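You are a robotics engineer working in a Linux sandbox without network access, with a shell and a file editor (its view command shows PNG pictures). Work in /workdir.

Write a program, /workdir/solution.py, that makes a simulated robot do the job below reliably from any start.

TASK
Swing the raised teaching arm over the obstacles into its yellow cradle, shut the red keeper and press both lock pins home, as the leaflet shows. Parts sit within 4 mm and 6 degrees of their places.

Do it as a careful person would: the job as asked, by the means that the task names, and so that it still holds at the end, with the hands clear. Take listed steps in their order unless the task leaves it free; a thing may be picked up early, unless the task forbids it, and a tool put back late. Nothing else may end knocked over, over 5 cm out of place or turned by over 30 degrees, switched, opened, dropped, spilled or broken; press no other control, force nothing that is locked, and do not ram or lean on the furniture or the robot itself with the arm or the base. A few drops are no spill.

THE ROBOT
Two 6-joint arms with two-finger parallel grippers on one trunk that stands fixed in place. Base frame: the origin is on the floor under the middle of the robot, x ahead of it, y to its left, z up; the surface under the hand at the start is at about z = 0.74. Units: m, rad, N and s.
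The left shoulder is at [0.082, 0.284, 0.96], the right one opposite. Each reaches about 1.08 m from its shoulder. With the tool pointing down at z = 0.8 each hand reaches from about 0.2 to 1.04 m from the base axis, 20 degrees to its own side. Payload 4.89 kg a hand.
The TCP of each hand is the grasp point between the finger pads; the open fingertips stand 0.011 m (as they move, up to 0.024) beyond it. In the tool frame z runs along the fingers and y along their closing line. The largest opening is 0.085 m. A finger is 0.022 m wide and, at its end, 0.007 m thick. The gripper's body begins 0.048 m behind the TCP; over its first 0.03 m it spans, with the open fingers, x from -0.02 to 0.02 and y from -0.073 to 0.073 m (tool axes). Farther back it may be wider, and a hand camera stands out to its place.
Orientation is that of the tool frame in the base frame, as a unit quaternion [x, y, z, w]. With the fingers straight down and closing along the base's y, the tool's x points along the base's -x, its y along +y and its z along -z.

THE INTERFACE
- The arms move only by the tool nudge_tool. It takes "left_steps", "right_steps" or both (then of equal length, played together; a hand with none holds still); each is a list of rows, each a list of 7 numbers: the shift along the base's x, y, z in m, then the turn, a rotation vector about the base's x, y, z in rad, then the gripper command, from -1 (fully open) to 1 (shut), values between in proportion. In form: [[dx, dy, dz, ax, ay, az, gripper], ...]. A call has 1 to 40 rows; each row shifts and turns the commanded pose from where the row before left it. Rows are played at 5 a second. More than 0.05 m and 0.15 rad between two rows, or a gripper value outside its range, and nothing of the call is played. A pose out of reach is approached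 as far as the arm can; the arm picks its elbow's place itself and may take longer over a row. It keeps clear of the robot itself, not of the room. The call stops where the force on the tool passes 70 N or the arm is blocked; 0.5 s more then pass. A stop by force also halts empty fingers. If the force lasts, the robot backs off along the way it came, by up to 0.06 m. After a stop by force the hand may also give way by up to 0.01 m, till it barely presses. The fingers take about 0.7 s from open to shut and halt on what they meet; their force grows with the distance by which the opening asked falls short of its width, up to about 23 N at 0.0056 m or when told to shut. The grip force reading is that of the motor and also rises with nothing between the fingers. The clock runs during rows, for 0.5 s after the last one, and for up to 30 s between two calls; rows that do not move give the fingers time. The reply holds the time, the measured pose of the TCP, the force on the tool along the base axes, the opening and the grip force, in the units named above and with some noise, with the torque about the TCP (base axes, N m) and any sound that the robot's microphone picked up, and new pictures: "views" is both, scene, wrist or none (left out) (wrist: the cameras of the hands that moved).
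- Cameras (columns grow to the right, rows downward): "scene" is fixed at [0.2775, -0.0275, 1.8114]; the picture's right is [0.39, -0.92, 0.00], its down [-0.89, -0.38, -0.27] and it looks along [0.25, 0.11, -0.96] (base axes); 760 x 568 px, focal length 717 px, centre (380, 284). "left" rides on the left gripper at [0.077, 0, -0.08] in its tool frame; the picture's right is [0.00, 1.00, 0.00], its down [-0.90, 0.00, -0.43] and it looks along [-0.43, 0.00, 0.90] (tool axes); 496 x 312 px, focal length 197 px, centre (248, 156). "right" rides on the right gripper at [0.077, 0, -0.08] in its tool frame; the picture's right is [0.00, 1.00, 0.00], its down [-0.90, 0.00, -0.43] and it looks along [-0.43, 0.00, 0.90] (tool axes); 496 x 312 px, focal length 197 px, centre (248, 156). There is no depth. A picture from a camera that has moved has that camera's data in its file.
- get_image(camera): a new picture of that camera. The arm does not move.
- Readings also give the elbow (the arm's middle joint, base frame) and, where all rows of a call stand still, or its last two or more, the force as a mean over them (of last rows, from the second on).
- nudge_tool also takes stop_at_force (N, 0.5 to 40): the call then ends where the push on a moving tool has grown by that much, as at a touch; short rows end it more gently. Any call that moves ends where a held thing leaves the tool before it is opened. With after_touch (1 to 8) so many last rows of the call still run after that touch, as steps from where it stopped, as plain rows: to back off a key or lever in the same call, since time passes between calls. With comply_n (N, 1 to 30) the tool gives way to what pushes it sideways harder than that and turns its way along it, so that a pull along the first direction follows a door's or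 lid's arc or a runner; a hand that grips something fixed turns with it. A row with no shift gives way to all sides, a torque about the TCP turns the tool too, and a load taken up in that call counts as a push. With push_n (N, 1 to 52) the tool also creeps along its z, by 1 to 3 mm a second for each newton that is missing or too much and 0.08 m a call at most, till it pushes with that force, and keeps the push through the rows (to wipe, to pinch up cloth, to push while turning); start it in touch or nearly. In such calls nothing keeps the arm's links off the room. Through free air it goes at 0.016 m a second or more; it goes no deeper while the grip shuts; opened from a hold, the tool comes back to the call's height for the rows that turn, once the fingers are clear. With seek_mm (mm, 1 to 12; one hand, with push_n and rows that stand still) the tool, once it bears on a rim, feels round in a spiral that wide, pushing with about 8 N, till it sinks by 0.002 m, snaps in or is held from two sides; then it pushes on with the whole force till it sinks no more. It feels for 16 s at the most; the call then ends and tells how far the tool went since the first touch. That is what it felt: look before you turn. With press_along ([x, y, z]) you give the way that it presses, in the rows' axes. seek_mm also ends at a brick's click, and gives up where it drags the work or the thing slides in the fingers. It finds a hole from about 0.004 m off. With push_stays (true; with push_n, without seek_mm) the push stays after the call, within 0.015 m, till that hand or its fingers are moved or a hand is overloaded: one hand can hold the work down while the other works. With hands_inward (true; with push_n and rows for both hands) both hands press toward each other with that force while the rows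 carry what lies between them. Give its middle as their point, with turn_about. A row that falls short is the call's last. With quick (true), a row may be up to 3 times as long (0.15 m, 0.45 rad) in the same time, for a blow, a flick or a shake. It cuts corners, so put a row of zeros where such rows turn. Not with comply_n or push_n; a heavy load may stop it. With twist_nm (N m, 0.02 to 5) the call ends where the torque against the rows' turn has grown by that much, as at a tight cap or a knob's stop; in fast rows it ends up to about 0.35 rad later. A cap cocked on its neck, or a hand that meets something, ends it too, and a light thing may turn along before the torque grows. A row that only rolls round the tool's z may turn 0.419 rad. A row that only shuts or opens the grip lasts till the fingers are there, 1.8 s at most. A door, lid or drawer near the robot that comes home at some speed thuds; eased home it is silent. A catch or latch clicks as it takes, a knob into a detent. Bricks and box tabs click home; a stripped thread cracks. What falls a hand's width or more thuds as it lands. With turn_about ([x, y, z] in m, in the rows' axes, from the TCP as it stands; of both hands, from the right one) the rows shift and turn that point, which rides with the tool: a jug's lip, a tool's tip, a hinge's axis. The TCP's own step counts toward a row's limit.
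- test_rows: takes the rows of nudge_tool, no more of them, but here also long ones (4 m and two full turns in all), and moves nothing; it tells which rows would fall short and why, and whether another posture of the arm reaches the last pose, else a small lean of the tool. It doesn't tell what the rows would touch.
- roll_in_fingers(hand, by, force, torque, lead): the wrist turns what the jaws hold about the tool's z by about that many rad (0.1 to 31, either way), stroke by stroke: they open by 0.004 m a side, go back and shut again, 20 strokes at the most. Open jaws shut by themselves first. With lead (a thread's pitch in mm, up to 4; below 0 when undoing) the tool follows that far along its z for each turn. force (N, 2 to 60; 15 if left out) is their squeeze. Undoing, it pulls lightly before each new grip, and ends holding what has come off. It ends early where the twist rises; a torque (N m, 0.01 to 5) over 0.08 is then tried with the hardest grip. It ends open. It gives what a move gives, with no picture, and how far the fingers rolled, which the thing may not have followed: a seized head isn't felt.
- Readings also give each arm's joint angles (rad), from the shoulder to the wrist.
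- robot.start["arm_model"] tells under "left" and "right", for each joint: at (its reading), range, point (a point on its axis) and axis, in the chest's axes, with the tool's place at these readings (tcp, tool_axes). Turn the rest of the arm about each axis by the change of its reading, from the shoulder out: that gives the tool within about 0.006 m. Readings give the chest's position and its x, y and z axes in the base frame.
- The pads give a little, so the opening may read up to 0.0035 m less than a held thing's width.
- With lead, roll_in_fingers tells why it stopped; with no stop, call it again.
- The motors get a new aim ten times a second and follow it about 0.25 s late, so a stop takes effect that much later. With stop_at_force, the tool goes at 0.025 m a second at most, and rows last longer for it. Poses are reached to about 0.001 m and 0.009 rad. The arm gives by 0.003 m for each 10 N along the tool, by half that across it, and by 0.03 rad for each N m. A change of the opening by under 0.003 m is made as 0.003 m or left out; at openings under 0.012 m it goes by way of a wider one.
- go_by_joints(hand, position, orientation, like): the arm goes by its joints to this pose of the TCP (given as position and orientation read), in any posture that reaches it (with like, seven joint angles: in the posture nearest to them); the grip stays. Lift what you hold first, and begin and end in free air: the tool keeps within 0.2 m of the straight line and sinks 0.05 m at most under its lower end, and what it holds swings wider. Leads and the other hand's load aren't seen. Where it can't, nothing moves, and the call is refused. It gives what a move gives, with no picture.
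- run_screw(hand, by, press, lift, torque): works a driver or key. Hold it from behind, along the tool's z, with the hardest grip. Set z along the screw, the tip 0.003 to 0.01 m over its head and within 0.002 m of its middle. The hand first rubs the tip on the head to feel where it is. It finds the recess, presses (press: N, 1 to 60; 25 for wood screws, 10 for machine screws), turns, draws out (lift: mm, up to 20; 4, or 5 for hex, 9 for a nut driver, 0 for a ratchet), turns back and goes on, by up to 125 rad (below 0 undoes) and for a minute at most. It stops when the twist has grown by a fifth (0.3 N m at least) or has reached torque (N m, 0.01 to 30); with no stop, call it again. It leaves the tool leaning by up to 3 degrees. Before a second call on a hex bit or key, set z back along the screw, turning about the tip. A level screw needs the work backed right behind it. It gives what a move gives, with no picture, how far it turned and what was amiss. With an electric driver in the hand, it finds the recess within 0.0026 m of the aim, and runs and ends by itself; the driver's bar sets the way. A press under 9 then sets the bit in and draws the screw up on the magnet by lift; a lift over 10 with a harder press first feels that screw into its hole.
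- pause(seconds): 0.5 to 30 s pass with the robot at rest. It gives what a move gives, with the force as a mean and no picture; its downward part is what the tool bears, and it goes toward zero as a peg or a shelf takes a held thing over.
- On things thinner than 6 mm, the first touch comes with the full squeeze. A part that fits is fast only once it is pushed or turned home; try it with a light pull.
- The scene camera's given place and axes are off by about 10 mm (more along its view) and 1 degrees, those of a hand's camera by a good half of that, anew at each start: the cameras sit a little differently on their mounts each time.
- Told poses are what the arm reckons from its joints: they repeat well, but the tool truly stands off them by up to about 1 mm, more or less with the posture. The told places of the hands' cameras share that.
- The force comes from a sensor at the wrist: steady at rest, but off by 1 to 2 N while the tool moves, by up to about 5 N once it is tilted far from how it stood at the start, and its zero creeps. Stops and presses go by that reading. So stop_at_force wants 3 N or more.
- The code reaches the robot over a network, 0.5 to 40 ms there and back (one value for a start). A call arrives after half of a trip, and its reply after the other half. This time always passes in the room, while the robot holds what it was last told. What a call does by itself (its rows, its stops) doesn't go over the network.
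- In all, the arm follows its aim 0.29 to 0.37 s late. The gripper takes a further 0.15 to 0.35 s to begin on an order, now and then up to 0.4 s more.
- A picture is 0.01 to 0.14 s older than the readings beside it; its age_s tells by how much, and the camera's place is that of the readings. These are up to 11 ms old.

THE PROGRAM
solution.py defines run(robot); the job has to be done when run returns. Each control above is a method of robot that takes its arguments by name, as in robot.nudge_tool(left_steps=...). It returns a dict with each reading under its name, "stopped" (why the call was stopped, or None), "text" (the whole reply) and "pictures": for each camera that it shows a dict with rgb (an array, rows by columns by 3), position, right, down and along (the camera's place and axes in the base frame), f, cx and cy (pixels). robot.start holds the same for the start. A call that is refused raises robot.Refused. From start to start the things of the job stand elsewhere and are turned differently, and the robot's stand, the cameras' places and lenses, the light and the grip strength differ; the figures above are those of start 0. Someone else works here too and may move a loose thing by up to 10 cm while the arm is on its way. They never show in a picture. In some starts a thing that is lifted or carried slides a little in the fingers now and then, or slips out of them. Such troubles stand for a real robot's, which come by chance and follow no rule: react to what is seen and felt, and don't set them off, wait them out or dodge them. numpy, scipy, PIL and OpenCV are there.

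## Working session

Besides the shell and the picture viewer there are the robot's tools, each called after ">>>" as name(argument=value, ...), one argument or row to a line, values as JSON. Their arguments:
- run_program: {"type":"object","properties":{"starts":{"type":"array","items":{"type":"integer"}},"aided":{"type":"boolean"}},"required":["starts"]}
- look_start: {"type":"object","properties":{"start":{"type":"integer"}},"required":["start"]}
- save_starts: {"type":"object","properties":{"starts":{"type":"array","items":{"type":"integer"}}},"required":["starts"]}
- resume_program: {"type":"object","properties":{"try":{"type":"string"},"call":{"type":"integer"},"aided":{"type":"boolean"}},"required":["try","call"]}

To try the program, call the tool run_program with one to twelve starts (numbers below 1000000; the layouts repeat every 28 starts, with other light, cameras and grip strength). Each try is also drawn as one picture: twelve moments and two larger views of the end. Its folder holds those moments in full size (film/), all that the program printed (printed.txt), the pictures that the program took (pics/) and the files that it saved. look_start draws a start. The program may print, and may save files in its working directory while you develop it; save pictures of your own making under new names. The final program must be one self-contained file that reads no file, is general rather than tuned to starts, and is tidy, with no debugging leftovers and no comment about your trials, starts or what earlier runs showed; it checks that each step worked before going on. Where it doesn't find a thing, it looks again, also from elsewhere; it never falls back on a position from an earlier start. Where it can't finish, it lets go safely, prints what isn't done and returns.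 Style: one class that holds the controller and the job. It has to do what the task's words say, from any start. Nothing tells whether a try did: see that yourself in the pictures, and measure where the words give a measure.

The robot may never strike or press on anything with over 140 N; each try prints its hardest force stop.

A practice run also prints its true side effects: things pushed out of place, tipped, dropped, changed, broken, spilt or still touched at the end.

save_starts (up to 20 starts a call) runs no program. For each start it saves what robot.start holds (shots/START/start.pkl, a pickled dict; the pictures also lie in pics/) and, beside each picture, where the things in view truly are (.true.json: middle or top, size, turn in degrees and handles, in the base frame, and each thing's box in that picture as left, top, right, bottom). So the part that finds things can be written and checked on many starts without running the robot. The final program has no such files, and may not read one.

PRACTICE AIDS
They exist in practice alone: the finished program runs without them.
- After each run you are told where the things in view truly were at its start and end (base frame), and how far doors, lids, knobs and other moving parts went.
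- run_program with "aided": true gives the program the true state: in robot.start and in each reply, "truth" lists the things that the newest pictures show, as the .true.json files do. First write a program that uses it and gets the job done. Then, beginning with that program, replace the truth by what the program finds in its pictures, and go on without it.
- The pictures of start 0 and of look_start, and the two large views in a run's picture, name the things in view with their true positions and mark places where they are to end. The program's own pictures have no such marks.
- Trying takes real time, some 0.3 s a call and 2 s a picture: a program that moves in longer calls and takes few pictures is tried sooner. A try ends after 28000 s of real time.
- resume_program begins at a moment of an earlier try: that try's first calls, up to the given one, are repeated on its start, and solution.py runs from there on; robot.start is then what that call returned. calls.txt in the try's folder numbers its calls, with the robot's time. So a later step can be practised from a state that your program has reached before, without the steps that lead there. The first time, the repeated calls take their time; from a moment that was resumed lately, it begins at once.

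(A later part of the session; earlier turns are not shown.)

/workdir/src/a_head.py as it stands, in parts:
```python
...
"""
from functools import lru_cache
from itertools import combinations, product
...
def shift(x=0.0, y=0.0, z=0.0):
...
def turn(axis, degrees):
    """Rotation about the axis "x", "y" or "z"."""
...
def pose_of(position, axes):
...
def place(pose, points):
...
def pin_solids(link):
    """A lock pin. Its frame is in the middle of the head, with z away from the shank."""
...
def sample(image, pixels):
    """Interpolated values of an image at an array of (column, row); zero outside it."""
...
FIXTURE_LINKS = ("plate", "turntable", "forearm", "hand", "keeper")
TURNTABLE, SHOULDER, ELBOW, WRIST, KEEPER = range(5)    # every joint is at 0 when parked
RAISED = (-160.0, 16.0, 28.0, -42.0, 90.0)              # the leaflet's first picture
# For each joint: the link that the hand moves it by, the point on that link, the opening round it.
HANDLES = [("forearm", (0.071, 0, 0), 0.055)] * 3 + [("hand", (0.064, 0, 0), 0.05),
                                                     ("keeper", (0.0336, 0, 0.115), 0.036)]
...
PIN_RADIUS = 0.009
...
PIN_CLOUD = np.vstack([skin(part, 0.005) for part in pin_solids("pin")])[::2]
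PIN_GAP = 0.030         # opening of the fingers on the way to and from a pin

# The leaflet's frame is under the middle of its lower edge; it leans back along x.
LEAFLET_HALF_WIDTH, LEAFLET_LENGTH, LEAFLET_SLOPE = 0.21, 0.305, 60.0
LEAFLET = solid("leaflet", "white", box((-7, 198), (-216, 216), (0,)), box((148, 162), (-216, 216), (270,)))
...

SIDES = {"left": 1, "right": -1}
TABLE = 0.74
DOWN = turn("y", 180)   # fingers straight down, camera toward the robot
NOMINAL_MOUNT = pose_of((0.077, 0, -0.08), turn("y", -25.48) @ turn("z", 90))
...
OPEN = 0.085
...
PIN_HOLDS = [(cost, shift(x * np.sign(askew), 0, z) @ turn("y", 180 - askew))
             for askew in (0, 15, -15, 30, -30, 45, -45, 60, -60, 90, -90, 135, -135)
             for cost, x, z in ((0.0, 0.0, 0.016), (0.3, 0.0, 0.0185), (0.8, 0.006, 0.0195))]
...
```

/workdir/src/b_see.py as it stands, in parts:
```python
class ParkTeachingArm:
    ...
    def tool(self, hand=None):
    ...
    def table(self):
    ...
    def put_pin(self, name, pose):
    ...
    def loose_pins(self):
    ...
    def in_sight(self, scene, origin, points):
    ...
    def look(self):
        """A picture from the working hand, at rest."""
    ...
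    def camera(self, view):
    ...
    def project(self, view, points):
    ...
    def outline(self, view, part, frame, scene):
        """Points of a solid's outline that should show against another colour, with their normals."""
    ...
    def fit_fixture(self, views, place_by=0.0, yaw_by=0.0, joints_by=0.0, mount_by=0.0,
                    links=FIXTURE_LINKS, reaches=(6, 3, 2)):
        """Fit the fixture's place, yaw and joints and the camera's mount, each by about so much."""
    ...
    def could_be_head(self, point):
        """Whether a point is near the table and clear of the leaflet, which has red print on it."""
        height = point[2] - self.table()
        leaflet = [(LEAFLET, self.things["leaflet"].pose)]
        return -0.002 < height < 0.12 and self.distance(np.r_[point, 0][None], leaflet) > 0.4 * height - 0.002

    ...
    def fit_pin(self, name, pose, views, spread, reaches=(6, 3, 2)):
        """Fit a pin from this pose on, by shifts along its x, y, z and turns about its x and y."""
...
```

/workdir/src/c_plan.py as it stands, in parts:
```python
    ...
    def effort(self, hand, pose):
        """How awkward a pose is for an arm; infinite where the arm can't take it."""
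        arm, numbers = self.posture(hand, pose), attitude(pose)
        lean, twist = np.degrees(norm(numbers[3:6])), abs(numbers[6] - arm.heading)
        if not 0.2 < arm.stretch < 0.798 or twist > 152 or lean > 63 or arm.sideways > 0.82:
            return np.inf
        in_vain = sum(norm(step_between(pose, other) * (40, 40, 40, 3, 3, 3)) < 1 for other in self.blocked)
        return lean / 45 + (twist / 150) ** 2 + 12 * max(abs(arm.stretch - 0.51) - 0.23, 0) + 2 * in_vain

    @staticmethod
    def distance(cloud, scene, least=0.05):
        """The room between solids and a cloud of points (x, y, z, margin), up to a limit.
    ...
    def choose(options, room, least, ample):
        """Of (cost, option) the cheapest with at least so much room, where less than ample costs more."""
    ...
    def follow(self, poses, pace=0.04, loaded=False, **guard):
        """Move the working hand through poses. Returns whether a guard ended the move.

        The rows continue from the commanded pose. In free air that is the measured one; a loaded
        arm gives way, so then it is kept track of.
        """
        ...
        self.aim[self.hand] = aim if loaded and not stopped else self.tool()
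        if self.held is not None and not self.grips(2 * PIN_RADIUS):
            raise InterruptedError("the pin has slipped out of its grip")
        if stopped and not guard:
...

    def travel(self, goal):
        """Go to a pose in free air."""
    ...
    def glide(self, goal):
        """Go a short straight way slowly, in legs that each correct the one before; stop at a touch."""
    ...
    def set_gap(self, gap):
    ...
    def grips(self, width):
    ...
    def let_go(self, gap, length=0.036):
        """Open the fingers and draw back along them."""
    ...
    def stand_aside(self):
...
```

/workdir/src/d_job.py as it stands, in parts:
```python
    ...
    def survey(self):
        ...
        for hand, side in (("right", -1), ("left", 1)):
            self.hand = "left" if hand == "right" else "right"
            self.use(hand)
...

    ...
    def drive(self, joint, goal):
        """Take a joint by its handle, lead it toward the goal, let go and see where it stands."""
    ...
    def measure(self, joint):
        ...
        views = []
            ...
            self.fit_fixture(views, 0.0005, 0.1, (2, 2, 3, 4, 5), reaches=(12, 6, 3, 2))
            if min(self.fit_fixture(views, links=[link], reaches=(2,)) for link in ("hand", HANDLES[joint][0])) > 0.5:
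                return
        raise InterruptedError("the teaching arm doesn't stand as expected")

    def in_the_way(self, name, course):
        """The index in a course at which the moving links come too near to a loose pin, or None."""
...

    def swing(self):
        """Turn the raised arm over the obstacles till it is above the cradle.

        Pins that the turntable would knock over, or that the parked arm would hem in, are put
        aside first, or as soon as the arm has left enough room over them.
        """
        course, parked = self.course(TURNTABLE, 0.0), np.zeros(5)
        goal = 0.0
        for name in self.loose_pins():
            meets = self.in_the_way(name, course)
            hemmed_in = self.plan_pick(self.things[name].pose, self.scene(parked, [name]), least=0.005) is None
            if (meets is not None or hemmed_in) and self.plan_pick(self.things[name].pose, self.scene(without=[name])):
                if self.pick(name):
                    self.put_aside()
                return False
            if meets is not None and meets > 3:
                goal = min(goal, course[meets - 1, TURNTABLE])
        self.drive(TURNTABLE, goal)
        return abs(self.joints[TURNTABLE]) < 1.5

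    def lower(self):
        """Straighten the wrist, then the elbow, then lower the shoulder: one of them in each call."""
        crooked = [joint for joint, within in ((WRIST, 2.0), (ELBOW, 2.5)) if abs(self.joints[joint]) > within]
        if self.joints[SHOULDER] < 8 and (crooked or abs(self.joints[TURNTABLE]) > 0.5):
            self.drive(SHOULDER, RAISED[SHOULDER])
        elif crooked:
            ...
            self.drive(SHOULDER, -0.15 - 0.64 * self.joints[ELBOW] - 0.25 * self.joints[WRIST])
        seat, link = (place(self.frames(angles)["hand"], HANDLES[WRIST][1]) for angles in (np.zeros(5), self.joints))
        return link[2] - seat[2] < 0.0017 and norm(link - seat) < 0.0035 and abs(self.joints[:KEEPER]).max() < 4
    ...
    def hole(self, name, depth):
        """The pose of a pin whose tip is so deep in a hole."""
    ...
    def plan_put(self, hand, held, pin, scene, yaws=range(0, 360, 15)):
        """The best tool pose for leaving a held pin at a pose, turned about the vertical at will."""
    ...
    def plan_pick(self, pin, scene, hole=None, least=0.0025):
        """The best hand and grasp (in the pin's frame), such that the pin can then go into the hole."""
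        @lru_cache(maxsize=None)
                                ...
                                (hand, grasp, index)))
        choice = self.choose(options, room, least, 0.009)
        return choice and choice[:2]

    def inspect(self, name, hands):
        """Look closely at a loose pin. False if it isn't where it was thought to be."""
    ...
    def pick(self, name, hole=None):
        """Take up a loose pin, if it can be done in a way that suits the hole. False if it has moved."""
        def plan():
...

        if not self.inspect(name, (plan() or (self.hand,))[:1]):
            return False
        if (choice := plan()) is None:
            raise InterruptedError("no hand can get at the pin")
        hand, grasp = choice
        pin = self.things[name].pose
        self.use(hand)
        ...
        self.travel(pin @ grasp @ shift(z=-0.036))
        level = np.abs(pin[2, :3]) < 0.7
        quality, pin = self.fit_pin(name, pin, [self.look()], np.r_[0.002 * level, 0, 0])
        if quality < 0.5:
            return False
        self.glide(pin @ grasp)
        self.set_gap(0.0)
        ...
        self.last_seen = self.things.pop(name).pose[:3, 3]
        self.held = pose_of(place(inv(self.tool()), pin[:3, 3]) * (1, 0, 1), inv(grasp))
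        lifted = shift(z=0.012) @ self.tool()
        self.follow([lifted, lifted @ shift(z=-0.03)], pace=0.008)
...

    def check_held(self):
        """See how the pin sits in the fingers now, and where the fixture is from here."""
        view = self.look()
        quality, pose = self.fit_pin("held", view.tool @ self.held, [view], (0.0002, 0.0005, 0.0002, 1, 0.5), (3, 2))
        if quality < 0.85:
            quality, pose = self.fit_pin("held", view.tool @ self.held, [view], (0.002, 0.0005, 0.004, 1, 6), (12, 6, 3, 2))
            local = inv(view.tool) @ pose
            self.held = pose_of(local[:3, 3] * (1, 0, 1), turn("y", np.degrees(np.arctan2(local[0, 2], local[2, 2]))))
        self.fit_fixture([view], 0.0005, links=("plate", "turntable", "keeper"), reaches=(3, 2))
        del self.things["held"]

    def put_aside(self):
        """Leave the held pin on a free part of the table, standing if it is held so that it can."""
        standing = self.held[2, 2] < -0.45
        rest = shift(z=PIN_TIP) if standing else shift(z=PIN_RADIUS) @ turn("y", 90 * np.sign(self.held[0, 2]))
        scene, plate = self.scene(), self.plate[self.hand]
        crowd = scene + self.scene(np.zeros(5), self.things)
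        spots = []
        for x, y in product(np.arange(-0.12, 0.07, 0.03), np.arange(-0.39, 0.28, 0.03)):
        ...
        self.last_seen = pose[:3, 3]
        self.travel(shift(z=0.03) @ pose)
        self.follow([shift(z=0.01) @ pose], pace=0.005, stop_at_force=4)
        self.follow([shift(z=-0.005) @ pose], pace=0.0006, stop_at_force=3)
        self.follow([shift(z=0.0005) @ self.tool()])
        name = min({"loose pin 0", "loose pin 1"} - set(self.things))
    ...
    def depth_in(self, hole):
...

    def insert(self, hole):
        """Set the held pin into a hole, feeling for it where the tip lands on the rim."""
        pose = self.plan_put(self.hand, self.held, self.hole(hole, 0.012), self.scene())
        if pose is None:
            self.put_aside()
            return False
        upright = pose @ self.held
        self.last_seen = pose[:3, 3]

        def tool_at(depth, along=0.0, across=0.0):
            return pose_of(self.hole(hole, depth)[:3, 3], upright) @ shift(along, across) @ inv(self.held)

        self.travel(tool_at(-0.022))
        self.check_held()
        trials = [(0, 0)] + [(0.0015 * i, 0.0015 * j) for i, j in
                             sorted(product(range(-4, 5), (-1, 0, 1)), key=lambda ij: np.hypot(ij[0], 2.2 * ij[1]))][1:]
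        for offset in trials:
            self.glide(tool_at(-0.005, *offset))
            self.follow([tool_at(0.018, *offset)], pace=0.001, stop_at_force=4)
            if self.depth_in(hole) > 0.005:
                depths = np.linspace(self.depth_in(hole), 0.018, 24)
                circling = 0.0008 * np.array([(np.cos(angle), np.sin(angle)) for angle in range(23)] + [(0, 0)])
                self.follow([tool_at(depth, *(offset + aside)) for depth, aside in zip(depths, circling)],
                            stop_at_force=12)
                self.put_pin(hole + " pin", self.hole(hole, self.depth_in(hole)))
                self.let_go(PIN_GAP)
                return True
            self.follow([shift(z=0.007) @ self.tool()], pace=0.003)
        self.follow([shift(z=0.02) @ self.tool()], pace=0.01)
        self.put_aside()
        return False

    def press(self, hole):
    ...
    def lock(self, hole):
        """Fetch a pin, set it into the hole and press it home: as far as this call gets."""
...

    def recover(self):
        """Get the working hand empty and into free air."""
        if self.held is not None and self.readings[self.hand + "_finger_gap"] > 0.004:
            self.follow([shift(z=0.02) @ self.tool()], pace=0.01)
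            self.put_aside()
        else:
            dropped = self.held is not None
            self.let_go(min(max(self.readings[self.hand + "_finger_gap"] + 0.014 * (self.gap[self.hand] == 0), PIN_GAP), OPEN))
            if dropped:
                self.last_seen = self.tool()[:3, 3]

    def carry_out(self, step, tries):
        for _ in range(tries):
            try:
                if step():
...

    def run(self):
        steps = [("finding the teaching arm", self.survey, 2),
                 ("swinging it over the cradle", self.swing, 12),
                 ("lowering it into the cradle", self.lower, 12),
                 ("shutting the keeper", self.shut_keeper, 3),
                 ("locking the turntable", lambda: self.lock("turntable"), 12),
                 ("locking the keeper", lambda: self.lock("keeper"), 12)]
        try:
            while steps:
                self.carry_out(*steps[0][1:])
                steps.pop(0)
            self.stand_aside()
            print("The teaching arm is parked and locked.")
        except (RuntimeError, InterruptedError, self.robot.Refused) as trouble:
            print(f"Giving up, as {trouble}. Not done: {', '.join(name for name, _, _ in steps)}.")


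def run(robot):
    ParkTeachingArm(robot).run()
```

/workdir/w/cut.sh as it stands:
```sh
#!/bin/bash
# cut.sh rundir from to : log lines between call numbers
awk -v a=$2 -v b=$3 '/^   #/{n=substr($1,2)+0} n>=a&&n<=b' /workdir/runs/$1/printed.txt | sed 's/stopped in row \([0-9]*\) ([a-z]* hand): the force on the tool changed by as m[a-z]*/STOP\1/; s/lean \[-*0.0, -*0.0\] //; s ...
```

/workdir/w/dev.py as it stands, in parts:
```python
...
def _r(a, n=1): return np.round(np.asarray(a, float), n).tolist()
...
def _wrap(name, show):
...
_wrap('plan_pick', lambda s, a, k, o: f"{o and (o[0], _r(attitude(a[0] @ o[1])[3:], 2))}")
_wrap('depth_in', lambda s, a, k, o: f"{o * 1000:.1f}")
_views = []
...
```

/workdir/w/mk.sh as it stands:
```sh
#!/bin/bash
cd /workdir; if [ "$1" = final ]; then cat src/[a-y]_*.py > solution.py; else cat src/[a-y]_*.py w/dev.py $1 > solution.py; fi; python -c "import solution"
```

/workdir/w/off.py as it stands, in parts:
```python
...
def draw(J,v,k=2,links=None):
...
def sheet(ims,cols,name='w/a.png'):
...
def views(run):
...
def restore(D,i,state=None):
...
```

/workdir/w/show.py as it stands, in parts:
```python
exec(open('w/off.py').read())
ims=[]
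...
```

```bash
cd /workdir && w/cut.sh 010_start17 172 226 190 | grep -v "^view"
```

```text
#174 295s l [69.8,-181.8,188.8] yaw -60.0 F [0.1,-2,0.5] gap 36.5  [0,-0.3,-0.4,1.7,-0]
* fit_fixture q0.78  P[569.5,10.1,739.9] yaw0.03 j[0.04,-0.2,-0.78,2.75,0.05] (0.2s)
* fit_fixture q0.52 ['hand'] P[569.5,10.1,739.9] yaw0.03 j[0.04,-0.2,-0.78,2.75,0.05]
* fit_fixture q0.93 ['keeper'] P[569.5,10.1,739.9] yaw0.03 j[0.04,-0.2,-0.78,2.75,0.05]
>> lock turntable
>> pick loose pin 1 turntable
* plan_pick None (2.8s)
* plan_pick ('left',[0.01,-0,0,-103.63])
>> inspect loose pin 1
#177 302s l [120.7,55.1,109.7] yaw -60.0 F [0,-1,0.4] gap 36.5  [0,-0.3,-0.4,1.7,-0]
#180 307s l [78,-21.8,108.1] yaw -0.0 F [-0.2,-1.2,0.5] gap 36.5  [0,-0.3,-0.4,1.7,-0]
* spot_pin_heads [[52.2,43,22]] true [([55.5,52.9,19.1],90),([-118.5,-299.1,23.1],0)]
* fit_pin loose pin 1 q0.46 [52,43.3,22.3] axis[0,0,1] moved[-0.2,0.3,0.3]
* fit_pin loose pin 1 q0.25 [47.1,44.8,26] axis[1,0.07,0] moved[-4,1.8,-5.1]
* fit_pin loose pin 1 q0.83 [52.4,43.8,18.6] axis[0.25,0.97,0.01] moved[3.4,0.6,0.7]
* fit_pin loose pin 1 q0.87 [52.4,43.9,18.6] axis[0.25,0.97,0.01] moved[3.4,0.1,0.9]
* fit_pin loose pin 1 q0.87 [52.3,43.9,18.6] axis[0.25,0.97,0.01] moved[3.4,-0.4,0.8]
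* fit_pin loose pin 1 q0.23 [49.1,42.6,19.3] axis[-0.53,0.84,0.01] moved[2.7,2.1,2.2]
* shank_shows [0.25,0.97,0.01] -0.51
* shank_shows [-0.25,-0.97,-0.01] 4.24
* plan_pick None (2.9s)
* plan_pick ('left',[0.01,-0,0,-104.49])
#183 313s l [78,-21.7,108.2] yaw -0.0 F [-0.3,-1.3,0.5] gap 30.4  [0,-0.3,-0.4,1.7,-0]
#184 318s l [52.6,43.4,70.9] lean [1,0] yaw -105.0 F [-0.1,-1.3,1.3] gap 30.4  [0,-0.3,-0.4,1.7,-0] ([9,1,52],90)
* fit_pin loose pin 1 q0.95 [52.7,42.6,18.6] axis[-0.25,-0.97,-0.01] moved[0,-0.6,1.1]
#187 321s l [52.5,43.6,48.9] yaw -105.0 F [-0.1,-0.6,0.7] gap 30.4  [0,-0.3,-0.4,1.7,-0] ([10,1,30],90)
#188 322s l [52.3,42.5,39] yaw -104.0 F [0.7,-1.1,0.7] gap 30.4  [0,-0.3,-0.4,1.7,-0] ([11,1,20],90)
#189 324s l [52.7,42.5,35.1] lean [1,-1] yaw -105.0 F [-0.2,-0.6,0.8] gap 30.4  [0,-0.3,-0.4,1.7,-0] ([11,-0,16],90)
#190 325s l [52.6,42.4,35] lean [1,-1] yaw -105.0 F [-0.1,-0.5,0.5] gap 17.6  [0,-0.3,-0.4,1.7,-0] ([11,0,16],91)
#191 327s l [52.6,42.2,76.8] lean [1,-1] yaw -105.0 F [-0.2,-1.1,0.3] gap 17.6  [0,-0.3,-0.4,1.7,-0] ([11,0,16],91)
>> insert turntable
>> put_aside
#192 332s l [29.9,149.9,55.3] yaw -15.0 F [0.1,-0.6,0.5] gap 17.6  [0,-0.3,-0.4,1.7,-0] ([11,0,16],90)
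#193 333s l [30.1,149.9,35.6] yaw -15.0 F [0.4,-0.7,0.7] gap 17.6  [0,-0.3,-0.4,1.7,-0] ([11,0,16],90)
#194 338s l [29.9,149.5,24.9] yaw -15.0 F [0.7,-0.9,1.9] gap 17.6 STOP22 [0,-0.3,-0.4,1.7,-0] ([11,1,16],90)
#195 339s l [29.9,149.5,24.9] yaw -15.0 F [0.3,-1.1,1.4] gap 17.6  [0,-0.3,-0.4,1.7,-0] ([11,1,16],90)
#196 341s l [29.8,149.6,24.9] yaw -15.0 F [-0.2,-1,0.9] gap 30.4  [0,-0.3,-0.4,1.7,-0] ([11,1,16],90)
#197 342s l [29.5,150.9,61] lean [-1,0] yaw -15.0 F [-0.5,-1,-0.2] gap 30.4  [0,-0.3,-0.4,1.7,-0] ([10,0,52],90)
>> lock turntable
>> pick loose pin 1 turntable
* plan_pick ('right',[0.14,0.51,0,-15]) (0.9s)
>> inspect loose pin 1
#198 347s l [-169,419.8,360.5] yaw 0.0 F [0.2,-1.4,0.4] gap 30.4 
#199 353s r [54.2,84.6,97.9] yaw -0.0 F [-0.5,0.4,0.9] gap 85.1  [0,-0.3,-0.4,1.7,-0]
#202 357s r [54.1,214.8,98.5] yaw -0.0 F [0,0.4,0.2] gap 85.1  [0,-0.3,-0.4,1.7,-0]
* spot_pin_heads [[29.3,150,9.3]] true [([18.9,153.1,9],90),([-119.1,-298.9,23],0)]
* fit_pin loose pin 1 q0.37 [32.7,149.2,4.9] axis[0,0,1] moved[3.4,-0.8,-4.4]
* fit_pin loose pin 1 q0.80 [29,150.1,8.8] axis[0.96,-0.27,0.01] moved[0.5,0.1,-0.3]
* fit_pin loose pin 1 q0.38 [29,146.4,9.8] axis[0.91,0.41,-0.02] moved[-0.5,-2.7,-2.4]
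* fit_pin loose pin 1 q0.36 [30.6,143.8,10.5] axis[0.38,0.92,0.02] moved[-1.3,-3.2,-5.5]
* fit_pin loose pin 1 q0.38 [30.4,152.7,7.2] axis[-0.66,0.75,0.01] moved[2.1,-1.9,2.2]
* fit_pin loose pin 1 q0.72 [28.2,150.3,8.8] axis[-0.96,0.27,-0.01] moved[0.5,0.4,1.1]
* shank_shows [0.96,-0.27,0.01] 6.00
* shank_shows [-0.96,0.27,-0.01] -0.40
* plan_pick ('right',[0.14,0.49,0,-15.95]) (0.7s)
#205 360s r [54.1,214.8,98.6] yaw -0.0 F [-0.2,0.3,0.2] gap 30.1  [0,-0.3,-0.4,1.7,-0]
#206 364s r [50.2,144.6,60.6] lean [8,28] yaw -16.0 F [0.1,-0.5,0.6] gap 30.1  [0,-0.3,-0.4,1.7,-0] ([3,-1,61],90)
* fit_pin loose pin 1 q0.84 [29.3,150.4,8.8] axis[0.96,-0.27,0.01] moved[0,0.4,0.2]
#209 366s r [39.8,146.8,41.7] lean [8,28] yaw -16.0 F [0.1,-0.6,0.1] gap 30.1  [0,-0.3,-0.4,1.7,-0] ([3,0,39],90)
#210 368s r [35.8,148.1,32.9] lean [8,28] yaw -16.0 F [0.4,-0.3,0.4] gap 30.1  [0,-0.3,-0.4,1.7,-0] ([4,0,29],90)
#211 369s r [33.9,149.9,28.3] lean [8,28] yaw -16.0 F [0.4,-0.6,1.1] gap 30.1  [0,-0.3,-0.4,1.7,-0] ([4,-1,24],90)
#212 371s r [34,149.9,28.3] lean [8,28] yaw -16.0 F [0.1,-0.1,0.7] gap 17.6  [0,-0.3,-0.4,1.7,-0] ([3,0,24],90)
#213 373s r [48.1,145.7,66.7] lean [8,28] yaw -16.0 F [0.4,-0.3,-0.4] gap 17.6  [0,-0.3,-0.4,1.7,-0] ([3,0,24],90)
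>> insert turntable
#214 378s r [-55.4,19.8,96.1] lean [-60,0] yaw -90.0 F [-2.2,-0.2,-1.8] gap 17.6  [0,-0.3,-0.4,1.7,-0] ([7,0,28],1)
* fit_pin held q0.00 [-55.5,0.3,91.2] axis[0,-0.01,1] moved[0,0,0]
* fit_pin held q0.40 [-55.4,0,86.4] axis[0,0.02,1] moved[0.4,0.1,-4.8]
* fit_fixture q0.72 ('plate','turntable','keeper') P[570,9.9,740] yaw-0.05 j[0.04,-0.2,-0.78,2.75,0.05]
#217 381s r [-55.3,19.8,88.6] lean [-59,0] yaw -90.0 F [-1.5,-0.5,-1.4] gap 17.6  [0,-0.3,-0.4,1.7,-0] ([6,0,28],0)
#218 382s r [-56.5,19.5,85.7] lean [-59,-0] yaw -90.0 F [-1.6,0.1,-1.9] gap 17.6  [0,-0.3,-0.4,1.7,-0] ([6,-1,28],0)
#219 383s r [-55.9,20.2,84.7] lean [-58,0] yaw -90.0 F [-1.9,-0.3,-1.7] gap 17.6  [0,-0.3,-0.4,1.7,-0] ([6,-0,27],1)
#220 387s r [-55.7,20.5,71.3] lean [-58,0] yaw -90.0 F [-2.3,-0.2,-1] gap 17.6 STOP17 [0,-0.3,-0.4,1.7,-0] ([7,-0,28],1)
* depth_in 7.9
* depth_in 7.9
#221 392s r [-56,19.9,64.5] lean [-59,0] yaw -90.0 F [-2.8,-0.5,6] gap 17.6  [0,-0.3,-0.4,1.7,-0] ([7,0,28],1)
* depth_in 14.6
#222 394s r [-56,20,64.5] lean [-59,0] yaw -90.0 F [-1.9,0.1,-1.6] gap 29.6  [0,-0.3,-0.4,1.7,-0] ([7,0,28],1)
#223 396s r [-56.4,49.4,81.1] lean [-58,-0] yaw -90.0 F [-1.7,-0.3,-1.7] gap 29.6  [0,-0.3,-0.4,1.7,-0] ([6,0,61],1)
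>> press turntable
#224 401s r [-56.3,0.7,119.7] yaw 0.0 F [0.3,0.2,0.4] gap 29.6  [0,-0.3,-0.4,1.7,-0]
#225 403s r [-56.3,0.7,119.7] yaw 0.0 F [0.4,0.2,0.5] gap 0.0  [0,-0.3,-0.4,1.7,-0]
#226 404s r [-55.8,-0.3,102.7] yaw 0.0 F [-0.1,0.3,1.2] gap 0.0  [0,-0.3,-0.4,1.7,-0] ([-0,1,59],1)
```

```bash
cd /workdir && cat > w/t5.py <<'E'
exec(open('w/off.py').read())
def held_fit(J,view,verbose=False):
    pose=view.tool@J.held
    parts=pin_solids('held')
    scene=[(p,pose) for p in parts]+view.gripper
    pts,nrm=(np.vstack(c) for c in zip(*[J.outline(view,p,pose,scene) for p in parts]))
    img=np.log(view.rgb+0.03)
    opts=list(product(np.arange(-0.003,0.0161,0.0005),range(-14,15,2)))
    poses=[shift(z=-d)@pose@turn('y',t) for d,t in opts]
    px=J.project(view,np.array([place(p,pts) for p in poses]))
    tang=nrm[:,::-1]*(1,-1)
    a,b=(norm(sample(img,px+w)-sample(img,px-w),axis=2) for w in (nrm,tang))
    sc=(np.clip(a-b,0,None)/(a+0.25)).mean(1)
    o=np.array(opts)
    tot=sc-2*abs(o[:,0])-0.003*abs(o[:,1])
    i=tot.argmax(); z=np.argmin(abs(o[:,0])*1000+abs(o[:,1]))
    far=(abs(o[:,0]-o[i,0])>0.003); tf=abs(o[:,1]-o[i,1])>4
    return f'n{len(pts)} best {o[i,0]*1000:.1f} {o[i,1]:.0f} sc {sc[i]:.2f} zero {sc[z]:.2f} 2nd drop {tot[far].max():.2f} 2nd tilt {tot[tf].max():.2f}',poses[i]
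ims=[]
for r in sorted(glob.glob('runs/0*/views.pkl')):
    r=r.split('/')[1]
    if len(sys.argv)>1 and not r.startswith(tuple(sys.argv[1:])): continue
    D=views(r)
    for i,d in enumerate(D):
        if d['held'] is not None:
            J,v=restore(D,i); s,p=held_fit(J,v); print(r,d['n'],'askew',round(np.degrees(np.arccos(-J.held[2,2]))),s)
            J.put_pin('held',p); ims.append(draw(J,v,3)[120:600,624:864])
sheet(ims[:16],8)
E
python w/t5.py
```

```text
009_start0 165 askew 0 n38 best 0.5 -2 sc 0.57 zero 0.52 2nd drop 0.30 2nd tilt 0.39
009_start0 214 askew 0 n41 best 0.5 -2 sc 0.55 zero 0.54 2nd drop 0.31 2nd tilt 0.42
010_start1 167 askew 0 n40 best 0.0 0 sc 0.58 zero 0.58 2nd drop 0.30 2nd tilt 0.45
010_start1 326 askew 0 n39 best 0.0 0 sc 0.55 zero 0.55 2nd drop 0.30 2nd tilt 0.43
010_start1 369 askew 15 n39 best 0.5 0 sc 0.51 zero 0.50 2nd drop 0.26 2nd tilt 0.32
010_start12 201 askew 60 n40 best 0.5 -2 sc 0.60 zero 0.53 2nd drop 0.43 2nd tilt 0.47
010_start12 226 askew 0 n38 best 1.0 -2 sc 0.56 zero 0.50 2nd drop 0.27 2nd tilt 0.37
010_start12 264 askew 0 n32 best 0.0 0 sc 0.54 zero 0.54 2nd drop 0.26 2nd tilt 0.43
010_start13 194 askew 0 n37 best 1.0 -2 sc 0.53 zero 0.50 2nd drop 0.33 2nd tilt 0.44
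010_start13 235 askew 0 n37 best 0.0 0 sc 0.52 zero 0.52 2nd drop 0.21 2nd tilt 0.34
010_start17 216 askew 60 n51 best 4.5 -4 sc 0.66 zero 0.33 2nd drop 0.38 2nd tilt 0.61
010_start17 252 askew 0 n40 best 0.0 0 sc 0.62 zero 0.62 2nd drop 0.31 2nd tilt 0.46
010_start18 176 askew 0 n38 best -0.5 0 sc 0.54 zero 0.53 2nd drop 0.20 2nd tilt 0.34
010_start2 195 askew 0 n36 best 0.5 -2 sc 0.60 zero 0.58 2nd drop 0.34 2nd tilt 0.45
010_start2 233 askew 0 n36 best 0.5 -2 sc 0.54 zero 0.52 2nd drop 0.26 2nd tilt 0.40
```

View /workdir/w/a.png

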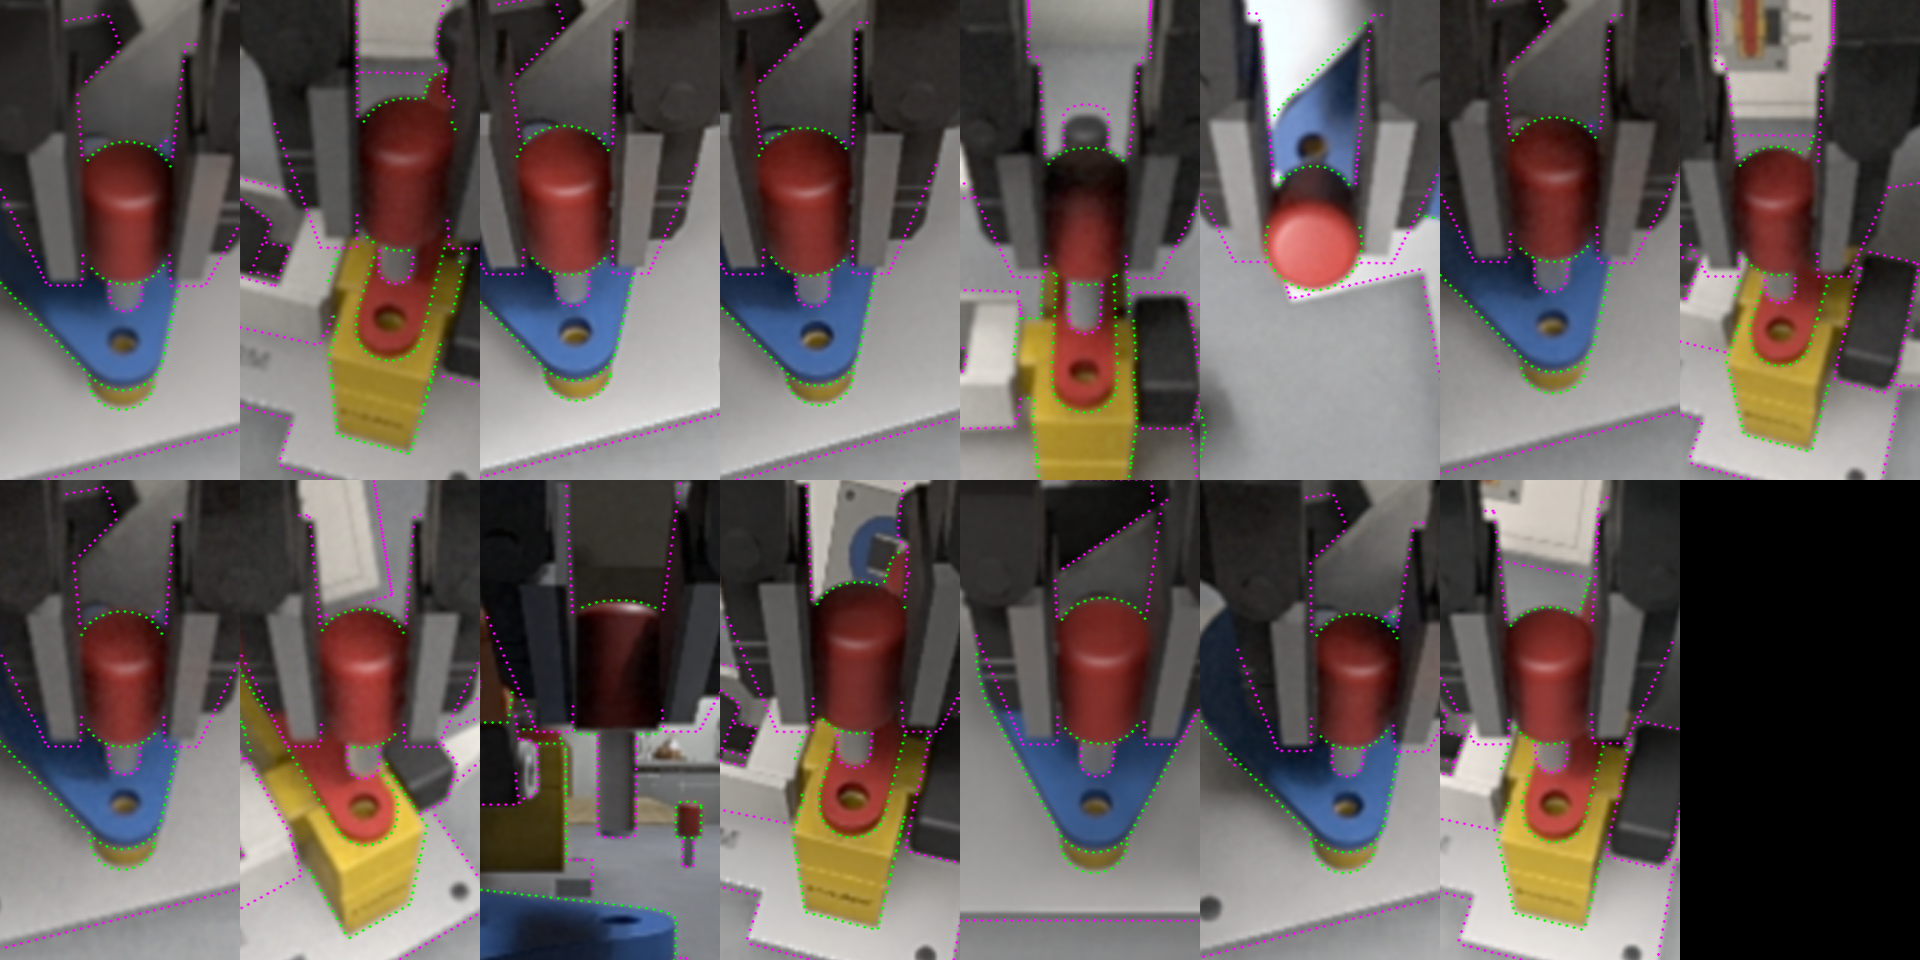

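```bash
cd /workdir && python - <<'E'
import re
def sub(path, old, new):
    s=open(path).read(); assert s.count(old)==1,(path,old,s.count(old)); open(path,'w').write(s.replace(old,new))
def method(path,name,new):
    s=open(path).read()
    m=re.search(r'    def '+name+r'\(.*?(?=\n\n    def |\n\n    @|\n\n    # ---|\n\n\ndef |\Z)',s,re.S); assert m,name
    open(path,'w').write(s[:m.start()]+new.strip('\n')+('\n' if m.end()==len(s) else '')+s[m.end():])
open('w/ed.py','w').write('''import re
def sub(path, old, new):
    s=open(path).read(); assert s.count(old)==1,(path,old,s.count(old)); open(path,'w').write(s.replace(old,new))
def method(path,name,new):
    s=open(path).read()
    m=re.search(r'    def '+name+r'\\(.*?(?=\\n\\n    def |\\n\\n    @|\\n\\n    # ---|\\n\\n\\ndef |\\Z)',s,re.S); assert m,name
    open(path,'w').write(s[:m.start()]+new.strip('\\n')+('\\n' if m.end()==len(s) else '')+s[m.end():])
A,B,C,D=('src/'+n+'.py' for n in ('a_head','b_see','c_plan','d_job'))
''')
exec(open('w/ed.py').read())

sub(A,'''RAISED = (-160.0, 16.0, 28.0, -42.0, 90.0)              # the leaflet's first picture
''','''RAISED = (-160.0, 16.0, 28.0, -42.0, 90.0)      # the leaflet's first picture
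PARKED = (0.0, 0.0, 0.0, 0.0, 0.0)              # and its last
''')
sub(A,"range(5)    # every joint is at 0 when parked","range(5)")
sub(B,"return -0.002 < height < 0.12 and","return -0.002 < height < 0.13 and")
open(B,'a').write('''
    def check_held(self):
        """See where the fixture is from here, and whether the held pin has sunk or tilted in the fingers."""
        view = self.look()
        pose, parts = view.tool @ self.held, pin_solids("held")
        scene = [(part, pose) for part in parts] + view.gripper
        points, normals = map(np.vstack, zip(*(self.outline(view, part, pose, scene) for part in parts)))
        changes = np.array(list(product(np.arange(-0.008, 0.0161, 0.0005), range(-14, 15, 2))))
        poses = [shift(z=-sunk) @ pose @ turn("y", tilt) for sunk, tilt in changes]
        pixels, shades = self.project(view, np.array([place(each, points) for each in poses])), np.log(view.rgb + 0.03)
        across, along = (norm(sample(shades, pixels + way) - sample(shades, pixels - way), axis=2)
                         for way in (normals, normals[:, ::-1] * (1, -1)))
        on_edges = (np.maximum(across - along, 0) / (across + 0.25)).mean(1)
        unlikely = abs(changes) @ (2, 0.003) + (abs(changes) > 1e-4) @ (0.04, 0.08)
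        self.put_pin("held", poses[np.argmax(on_edges - unlikely)])
        self.fit_fixture([view], 0.0005, links=("plate", "turntable", "keeper"), reaches=(3, 2))
        self.held = inv(view.tool) @ self.things.pop("held").pose
''')
s=open(D).read(); s=re.sub(r'    def check_held\(.*?\n\n(?=    def put_aside)','',s,flags=re.S); open(D,'w').write(s)

# the other hand's waiting place
sub(C,'''        return lean / 45 + (twist / 150) ** 2 + 12 * max(abs(arm.stretch - 0.51) - 0.23, 0) + 2 * in_vain
''','''        crowding = max(0.32 - norm((pose - self.waiting_place(OTHER[hand]))[:2, 3]), 0)
        strain = max(abs(arm.stretch - 0.51) - 0.23, 0)
        return lean / 45 + (twist / 150) ** 2 + 12 * strain + 15 * crowding + 2 * in_vain
''')
method(C,'stand_aside','''
    def waiting_place(self, hand):
        side, centre = SIDES[hand], self.plate[hand][1, 3] - 0.08
        return pose_of((0.4, side * min(max(side * centre + 0.5, 0.3), 0.65), TABLE + 0.36), DOWN)
''')
sub(C,"            self.stand_aside()\n","            self.travel(self.waiting_place(self.hand))\n")
sub(A,'''SIDES = {"left": 1, "right": -1}
''','''SIDES = {"left": 1, "right": -1}
OTHER = {"left": "right", "right": "left"}
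''')
sub(D,'''self.hand = "left" if hand == "right" else "right"''','''self.hand = OTHER[hand]''')
sub(D,'''            if min(self.fit_fixture(views, links=[link], reaches=(2,)) for link in ("hand", HANDLES[joint][0])) > 0.5:
''','''            if self.fit_fixture(views, links=("hand", HANDLES[joint][0]), reaches=(2,)) > 0.5:
''')
method(D,'in_the_way','''
    def short_of(self, pin, course):
        """The first part of a course, on which the moving links keep clear of a pin."""
        cloud = np.c_[place(pin, PIN_CLOUD), np.zeros(len(PIN_CLOUD))]
        near = [self.distance(cloud, self.scene(angles, ["plate", *self.things])) < 0.004 for angles in course[1:]]
        return course[:1 + np.argmax(near + [True])]
''')
method(D,'swing','''
    def swing(self):
        """Turn the raised arm over the obstacles till it is above the cradle.

        A pin that the turntable would knock over, or that the parked arm would hem in, is put
        aside first, or as soon as the arm has left enough room over it.
        """
        course, goal = self.course(TURNTABLE, 0.0), 0.0
        for name in self.loose_pins():
            pin = self.things[name].pose
            free = self.short_of(pin, course)
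            if len(free) == len(course) and self.plan_pick(pin, self.scene(PARKED, [name]), least=0.005):
                continue
            halts = (angles[TURNTABLE] for least in (0.006, 0.0025) for angles in free[::len(free) // 7 + 1]
                     if self.plan_pick(pin, self.scene(angles, [name]), least=least))
            halt = next(halts, None)
            if halt == self.joints[TURNTABLE]:
                if self.pick(name):
                    self.put_aside()
                return False
            if halt is not None:
                goal = min(goal, halt)
        self.drive(TURNTABLE, goal)
        return abs(self.joints[TURNTABLE]) < 1.5
''')
sub(D,"for angles in (np.zeros(5), self.joints))","for angles in (PARKED, self.joints))")
sub(D,"self.scene(np.zeros(5), self.things)","self.scene(PARKED, self.things)")
sub(D,'''        if not self.inspect(name, (plan() or (self.hand,))[:1]):
            return False
        if (choice := plan()) is None:
            raise InterruptedError("no hand can get at the pin")
''','''        if not self.inspect(name, (plan() or (self.hand,))[:1]) or (choice := plan()) is None:
            return False
''')
sub(D,'''        level = np.abs(pin[2, :3]) < 0.7
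        quality, pin = self.fit_pin(name, pin, [self.look()], np.r_[0.002 * level, 0, 0])
        if quality < 0.5:
            return False
''','''        view, level = self.look(), np.abs(pin[2, :3]) < 0.7
        if self.in_sight(self.scene(without=[name]), self.camera(view)[:3, 3], place(pin, PIN_CLOUD)).mean() > 0.6:
            quality, pin = self.fit_pin(name, pin, [view], np.r_[0.002 * level, 0, 0])
            if quality < 0.5:
                self.blocked.append(pin @ grasp)
                return False
''')
method(D,'insert','''
    def insert(self, hole):
        """Set the held pin into a hole. Where its tip lands on the rim, look again and try next to it."""
        pose = self.plan_put(self.hand, self.held, self.hole(hole, 0.012), self.scene())
        if pose is None:
            self.put_aside()
            return False
        upright = pose @ self.held

        def tool_at(depth, aside=(0.0, 0.0)):
            return pose_of(self.hole(hole, depth)[:3, 3], upright) @ shift(*aside) @ inv(self.held)

        self.travel(tool_at(-0.022))
        for offset in 0.001 * np.array(FEELING):
            self.check_held()
            self.glide(tool_at(-0.007, offset))
            self.follow([tool_at(0.018, offset)], pace=0.001, stop_at_force=4)
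            if self.depth_in(hole) > 0.0035:
                break
            self.follow([shift(z=0.01) @ self.tool(), tool_at(-0.022)], pace=0.004)
        else:
            self.put_aside()
            return False
        circle = np.array([(np.cos(angle), np.sin(angle)) for angle in range(23)] + [(0, 0)])
        for radius in (0.0008, 0.0015, 0.0022):
            if self.depth_in(hole) < 0.011:
                depths = np.linspace(self.depth_in(hole), 0.018, len(circle))
                self.follow(list(map(tool_at, depths, offset + radius * circle)), stop_at_force=12)
        self.put_pin(hole + " pin", self.hole(hole, self.depth_in(hole)))
        self.let_go(PIN_GAP)
        return True
''')
sub(A,'''PIN_GAP = 0.030         # opening of the fingers on the way to and from a pin
''','''PIN_GAP = 0.030         # opening of the fingers on the way to and from a pin
# Where the tip feels for a hole in turn (mm): along the pads, which a picture tells least well, and across them.
FEELING = [(0, 0), (0, 0), (1.5, 0), (-1.5, 0), (0, 1.5), (0, -1.5), (3, 0), (-3, 0), (4.5, 0), (-4.5, 0)]
''')
sub(D,'''        self.travel(shift(z=0.03) @ pose)
        self.follow([shift(z=0.01) @ pose], pace=0.005, stop_at_force=4)
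        self.follow([shift(z=-0.005) @ pose], pace=0.0006, stop_at_force=3)
''','''        self.travel(shift(z=0.025) @ pose)
        self.follow([shift(z=-0.005) @ pose], pace=0.0008, stop_at_force=3)
''')
sub(D,"            self.stand_aside()\n","            self.travel(self.waiting_place(self.hand))\n")
sub('w/dev.py',"_wrap('depth_in',","_wrap('check_held', lambda s, a, k, o: f\"{_r(s.held[:3, 3] * 1000)} askew {np.degrees(np.arctan2(s.held[0, 2], -s.held[2, 2])):.0f}\")\n_wrap('depth_in',")
sub('w/log.py',"        elif m:=re.match(r' \\* depth_in","        elif m:=re.match(r' \\* check_held (.*) askew (\\S+)',l):\n            h=eval(m[1])\n            if abs(h[0])>1 or abs(h[2]-16)>1.2 or abs(int(m[2])): out.append(f'<held {h[0]},{h[2]},{m[2]}>')\n        elif m:=re.match(r' \\* depth_in")
E
w/mk.sh
```

```text
(no output)
```

```bash
cd /workdir && w/cut.sh 010_start1 360 380 190 | grep -v "^view"
```

```text
#362 560s r [97.9,-47.6,61.6] lean [15,0] yaw 90.0 F [-1.9,0.4,-0.2] gap 29.9  [0,0.3,-1.6,2.1,0] ([3,-0,40],0)
#363 562s r [98.2,-45.5,53.5] lean [15,-0] yaw 90.0 F [-2,0.4,-0.3] gap 29.9  [0,0.3,-1.6,2.1,0] ([3,1,31],0)
#364 563s r [97.2,-43.8,48.7] lean [15,-0] yaw 90.0 F [-2,0.7,-0.3] gap 29.9  [0,0.3,-1.6,2.1,0] ([4,-1,26],0)
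#365 565s r [97.3,-43.8,48.7] lean [15,-0] yaw 90.0 F [-1.9,0.7,-0.5] gap 18.0  [0,0.3,-1.6,2.1,0] ([4,-0,26],1)
#366 566s r [97.7,-51.8,89.5] lean [15,-0] yaw 90.0 F [-1.9,0.5,-1.2] gap 18.0  [0,0.3,-1.6,2.1,0] ([4,-0,26],0)
>> insert keeper
#367 573s r [-26.4,-228.6,162.6] lean [0,-15] yaw 0.0 F [-0.5,0.1,0.1] gap 18.0  [0,0.3,-1.6,2.1,0] ([3,-1,26],1)
* fit_pin held q0.33 [-22.5,-228.5,147] axis[0,-0,1] moved[-0,0,0]
* fit_pin held q0.28 [-22.7,-229.8,136.1] axis[0,0.08,1] moved[1.3,-0.1,-10.9]
* fit_fixture q0.91 ('plate','turntable','keeper') P[769.6,10.5,740.1] yaw0.07 j[0.05,0.52,-1.59,1.5,0.06]
#370 576s r [-24.2,-226.5,159.4] lean [-12,-9] yaw -54.0 F [0.7,-0.4,0] gap 18.0  [0,0.3,-1.6,2.1,0] ([3,0,26],1)
#371 577s r [-22.6,-225.3,158.1] lean [-15,-3] yaw -77.0 F [1,-0.5,0.1] gap 18.0  [0,0.3,-1.6,2.1,0] ([3,-0,26],1)
#372 578s r [-21.9,-225.3,156.7] lean [-15,0] yaw -90.0 F [0.8,-0.3,-0.3] gap 18.0  [0,0.3,-1.6,2.1,0] ([2,0,26],1)
#373 584s r [-21.7,-224.9,134.1] lean [-15,0] yaw -90.0 F [1.4,-0.5,2.6] gap 18.0  [0,0.3,-1.6,2.1,0] ([3,0,26],0)
* depth_in 17.7
* depth_in 17.7
#374 589s r [-22,-225.2,133.9] lean [-15,-0] yaw -90.0 F [2,-1.4,1] gap 18.0  [0,0.3,-1.6,2.1,0] ([3,0,26],1)
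* depth_in 17.9
#375 591s r [-21.9,-225.2,133.9] lean [-15,-0] yaw -90.0 F [1.2,-0.5,0.1] gap 30.4  [0,0.3,-1.6,2.1,0] ([0,-3,26],8)
#376 592s r [-22.5,-215.7,168.4] lean [-15,-0] yaw -90.0 F [1,-0.7,-0.3] gap 30.4  [0,0.3,-1.6,2.1,0.1] ([0,-2,62],9)
>> press keeper
#377 596s r [-22,-229,175.8] yaw 0.0 F [-0.1,0,-0.3] gap 30.4  [0,0.3,-1.6,2.1,0.1] ([2,-2,67],9)
#378 598s r [-22,-229,175.8] yaw 0.0 F [-0.4,0,-0.3] gap 0.0  [0,0.3,-1.6,2.1,0.1] ([2,-2,67],9)
#379 599s r [-22.2,-228.7,159] yaw -0.0 F [-0.5,-0.1,0.1] gap 0.0  [0,0.3,-1.6,2.1,0.1] ([2,-3,50],9)
#380 606s r [-19.6,-227.1,140.8] lean [-0,-1] yaw 0.0 F [1.9,4.7,22.1] gap 0.0  [0,0.3,-1.6,2.1,0.9] ([4,-3,47],5) heard: snap
```

```bash
cd /workdir && python - <<'E'
exec(open('w/ed.py').read())
sub(D,'''        self.held = pose_of(place(inv(self.tool()), pin[:3, 3]) * (1, 0, 1), inv(grasp))
''','''        self.held = pose_of(place(inv(self.tool()), pin[:3, 3]) * (1, 0, 1), PIN_HOLDS[hold][1])
''')
sub(D,"        hand, grasp = choice\n","        hand, grasp, hold = choice\n")
sub(D,'''        choice = self.choose(options, room, least, 0.009)
        return choice and choice[:2]
''','''        return self.choose(options, room, least, 0.009)
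''')
sub(D,'''"""The best hand and grasp (in the pin's frame), such that the pin can then go into the hole."""''','''"""The best hand, grasp (in the pin's frame) and hold, such that the pin can then go into the hole."""''')
method(D,'recover','''
    def recover(self):
        """Get the working hand empty and into free air."""
        opening = self.readings[self.hand + "_finger_gap"]
        if self.held is not None and opening > 0.004:
            self.follow([shift(z=0.02) @ self.tool()], pace=0.01)
            self.put_aside()
        elif self.held is not None:
            self.held, self.last_seen = None, self.tool()[:3, 3]
            self.follow([shift(z=0.04) @ self.tool()], pace=0.01)
            self.set_gap(PIN_GAP)
        else:
            self.let_go(self.gap[self.hand] or min(opening + 0.02, OPEN))
''')
sub(C,'''        if self.held is not None and not self.grips(2 * PIN_RADIUS):
''','''        if self.held is not None and self.readings[self.hand + "_finger_gap"] < 0.004:
''')
method(D,'run','''
    def run(self):
        steps = [("finding the teaching arm", self.survey, 2),
                 ("swinging it over the cradle", self.swing, 12),
                 ("lowering it into the cradle", self.lower, 12),
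                 ("shutting the keeper", self.shut_keeper, 4),
                 ("locking the turntable", lambda: self.lock("turntable"), 14),
                 ("locking the keeper", lambda: self.lock("keeper"), 14)]
        try:
            while steps:
                self.carry_out(*steps[0][1:])
                steps.pop(0)
            print("The teaching arm is parked and locked.")
        except (RuntimeError, InterruptedError, self.robot.Refused) as trouble:
            print(f"Giving up, as {trouble}. Not done: {', '.join(name for name, _, _ in steps)}.")
        with suppress(InterruptedError, self.robot.Refused):
            self.withdraw()
''')
sub(D,'''    def carry_out(self''','''    def withdraw(self):
        """Set down what the hand may still hold, let go and clear the fixture."""
        if self.held is not None:
            self.held = None
            self.follow([shift(z=self.table() - self.tool()[2, 3]) @ self.tool()], pace=0.002, stop_at_force=3)
        if self.gap[self.hand] == 0:
            self.recover()
        if self.plate:
            self.travel(self.waiting_place(self.hand))

    def carry_out(self''')
sub(A,"from functools import","from contextlib import suppress\nfrom functools import")
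E
w/mk.sh
```

```text
(no output)
```

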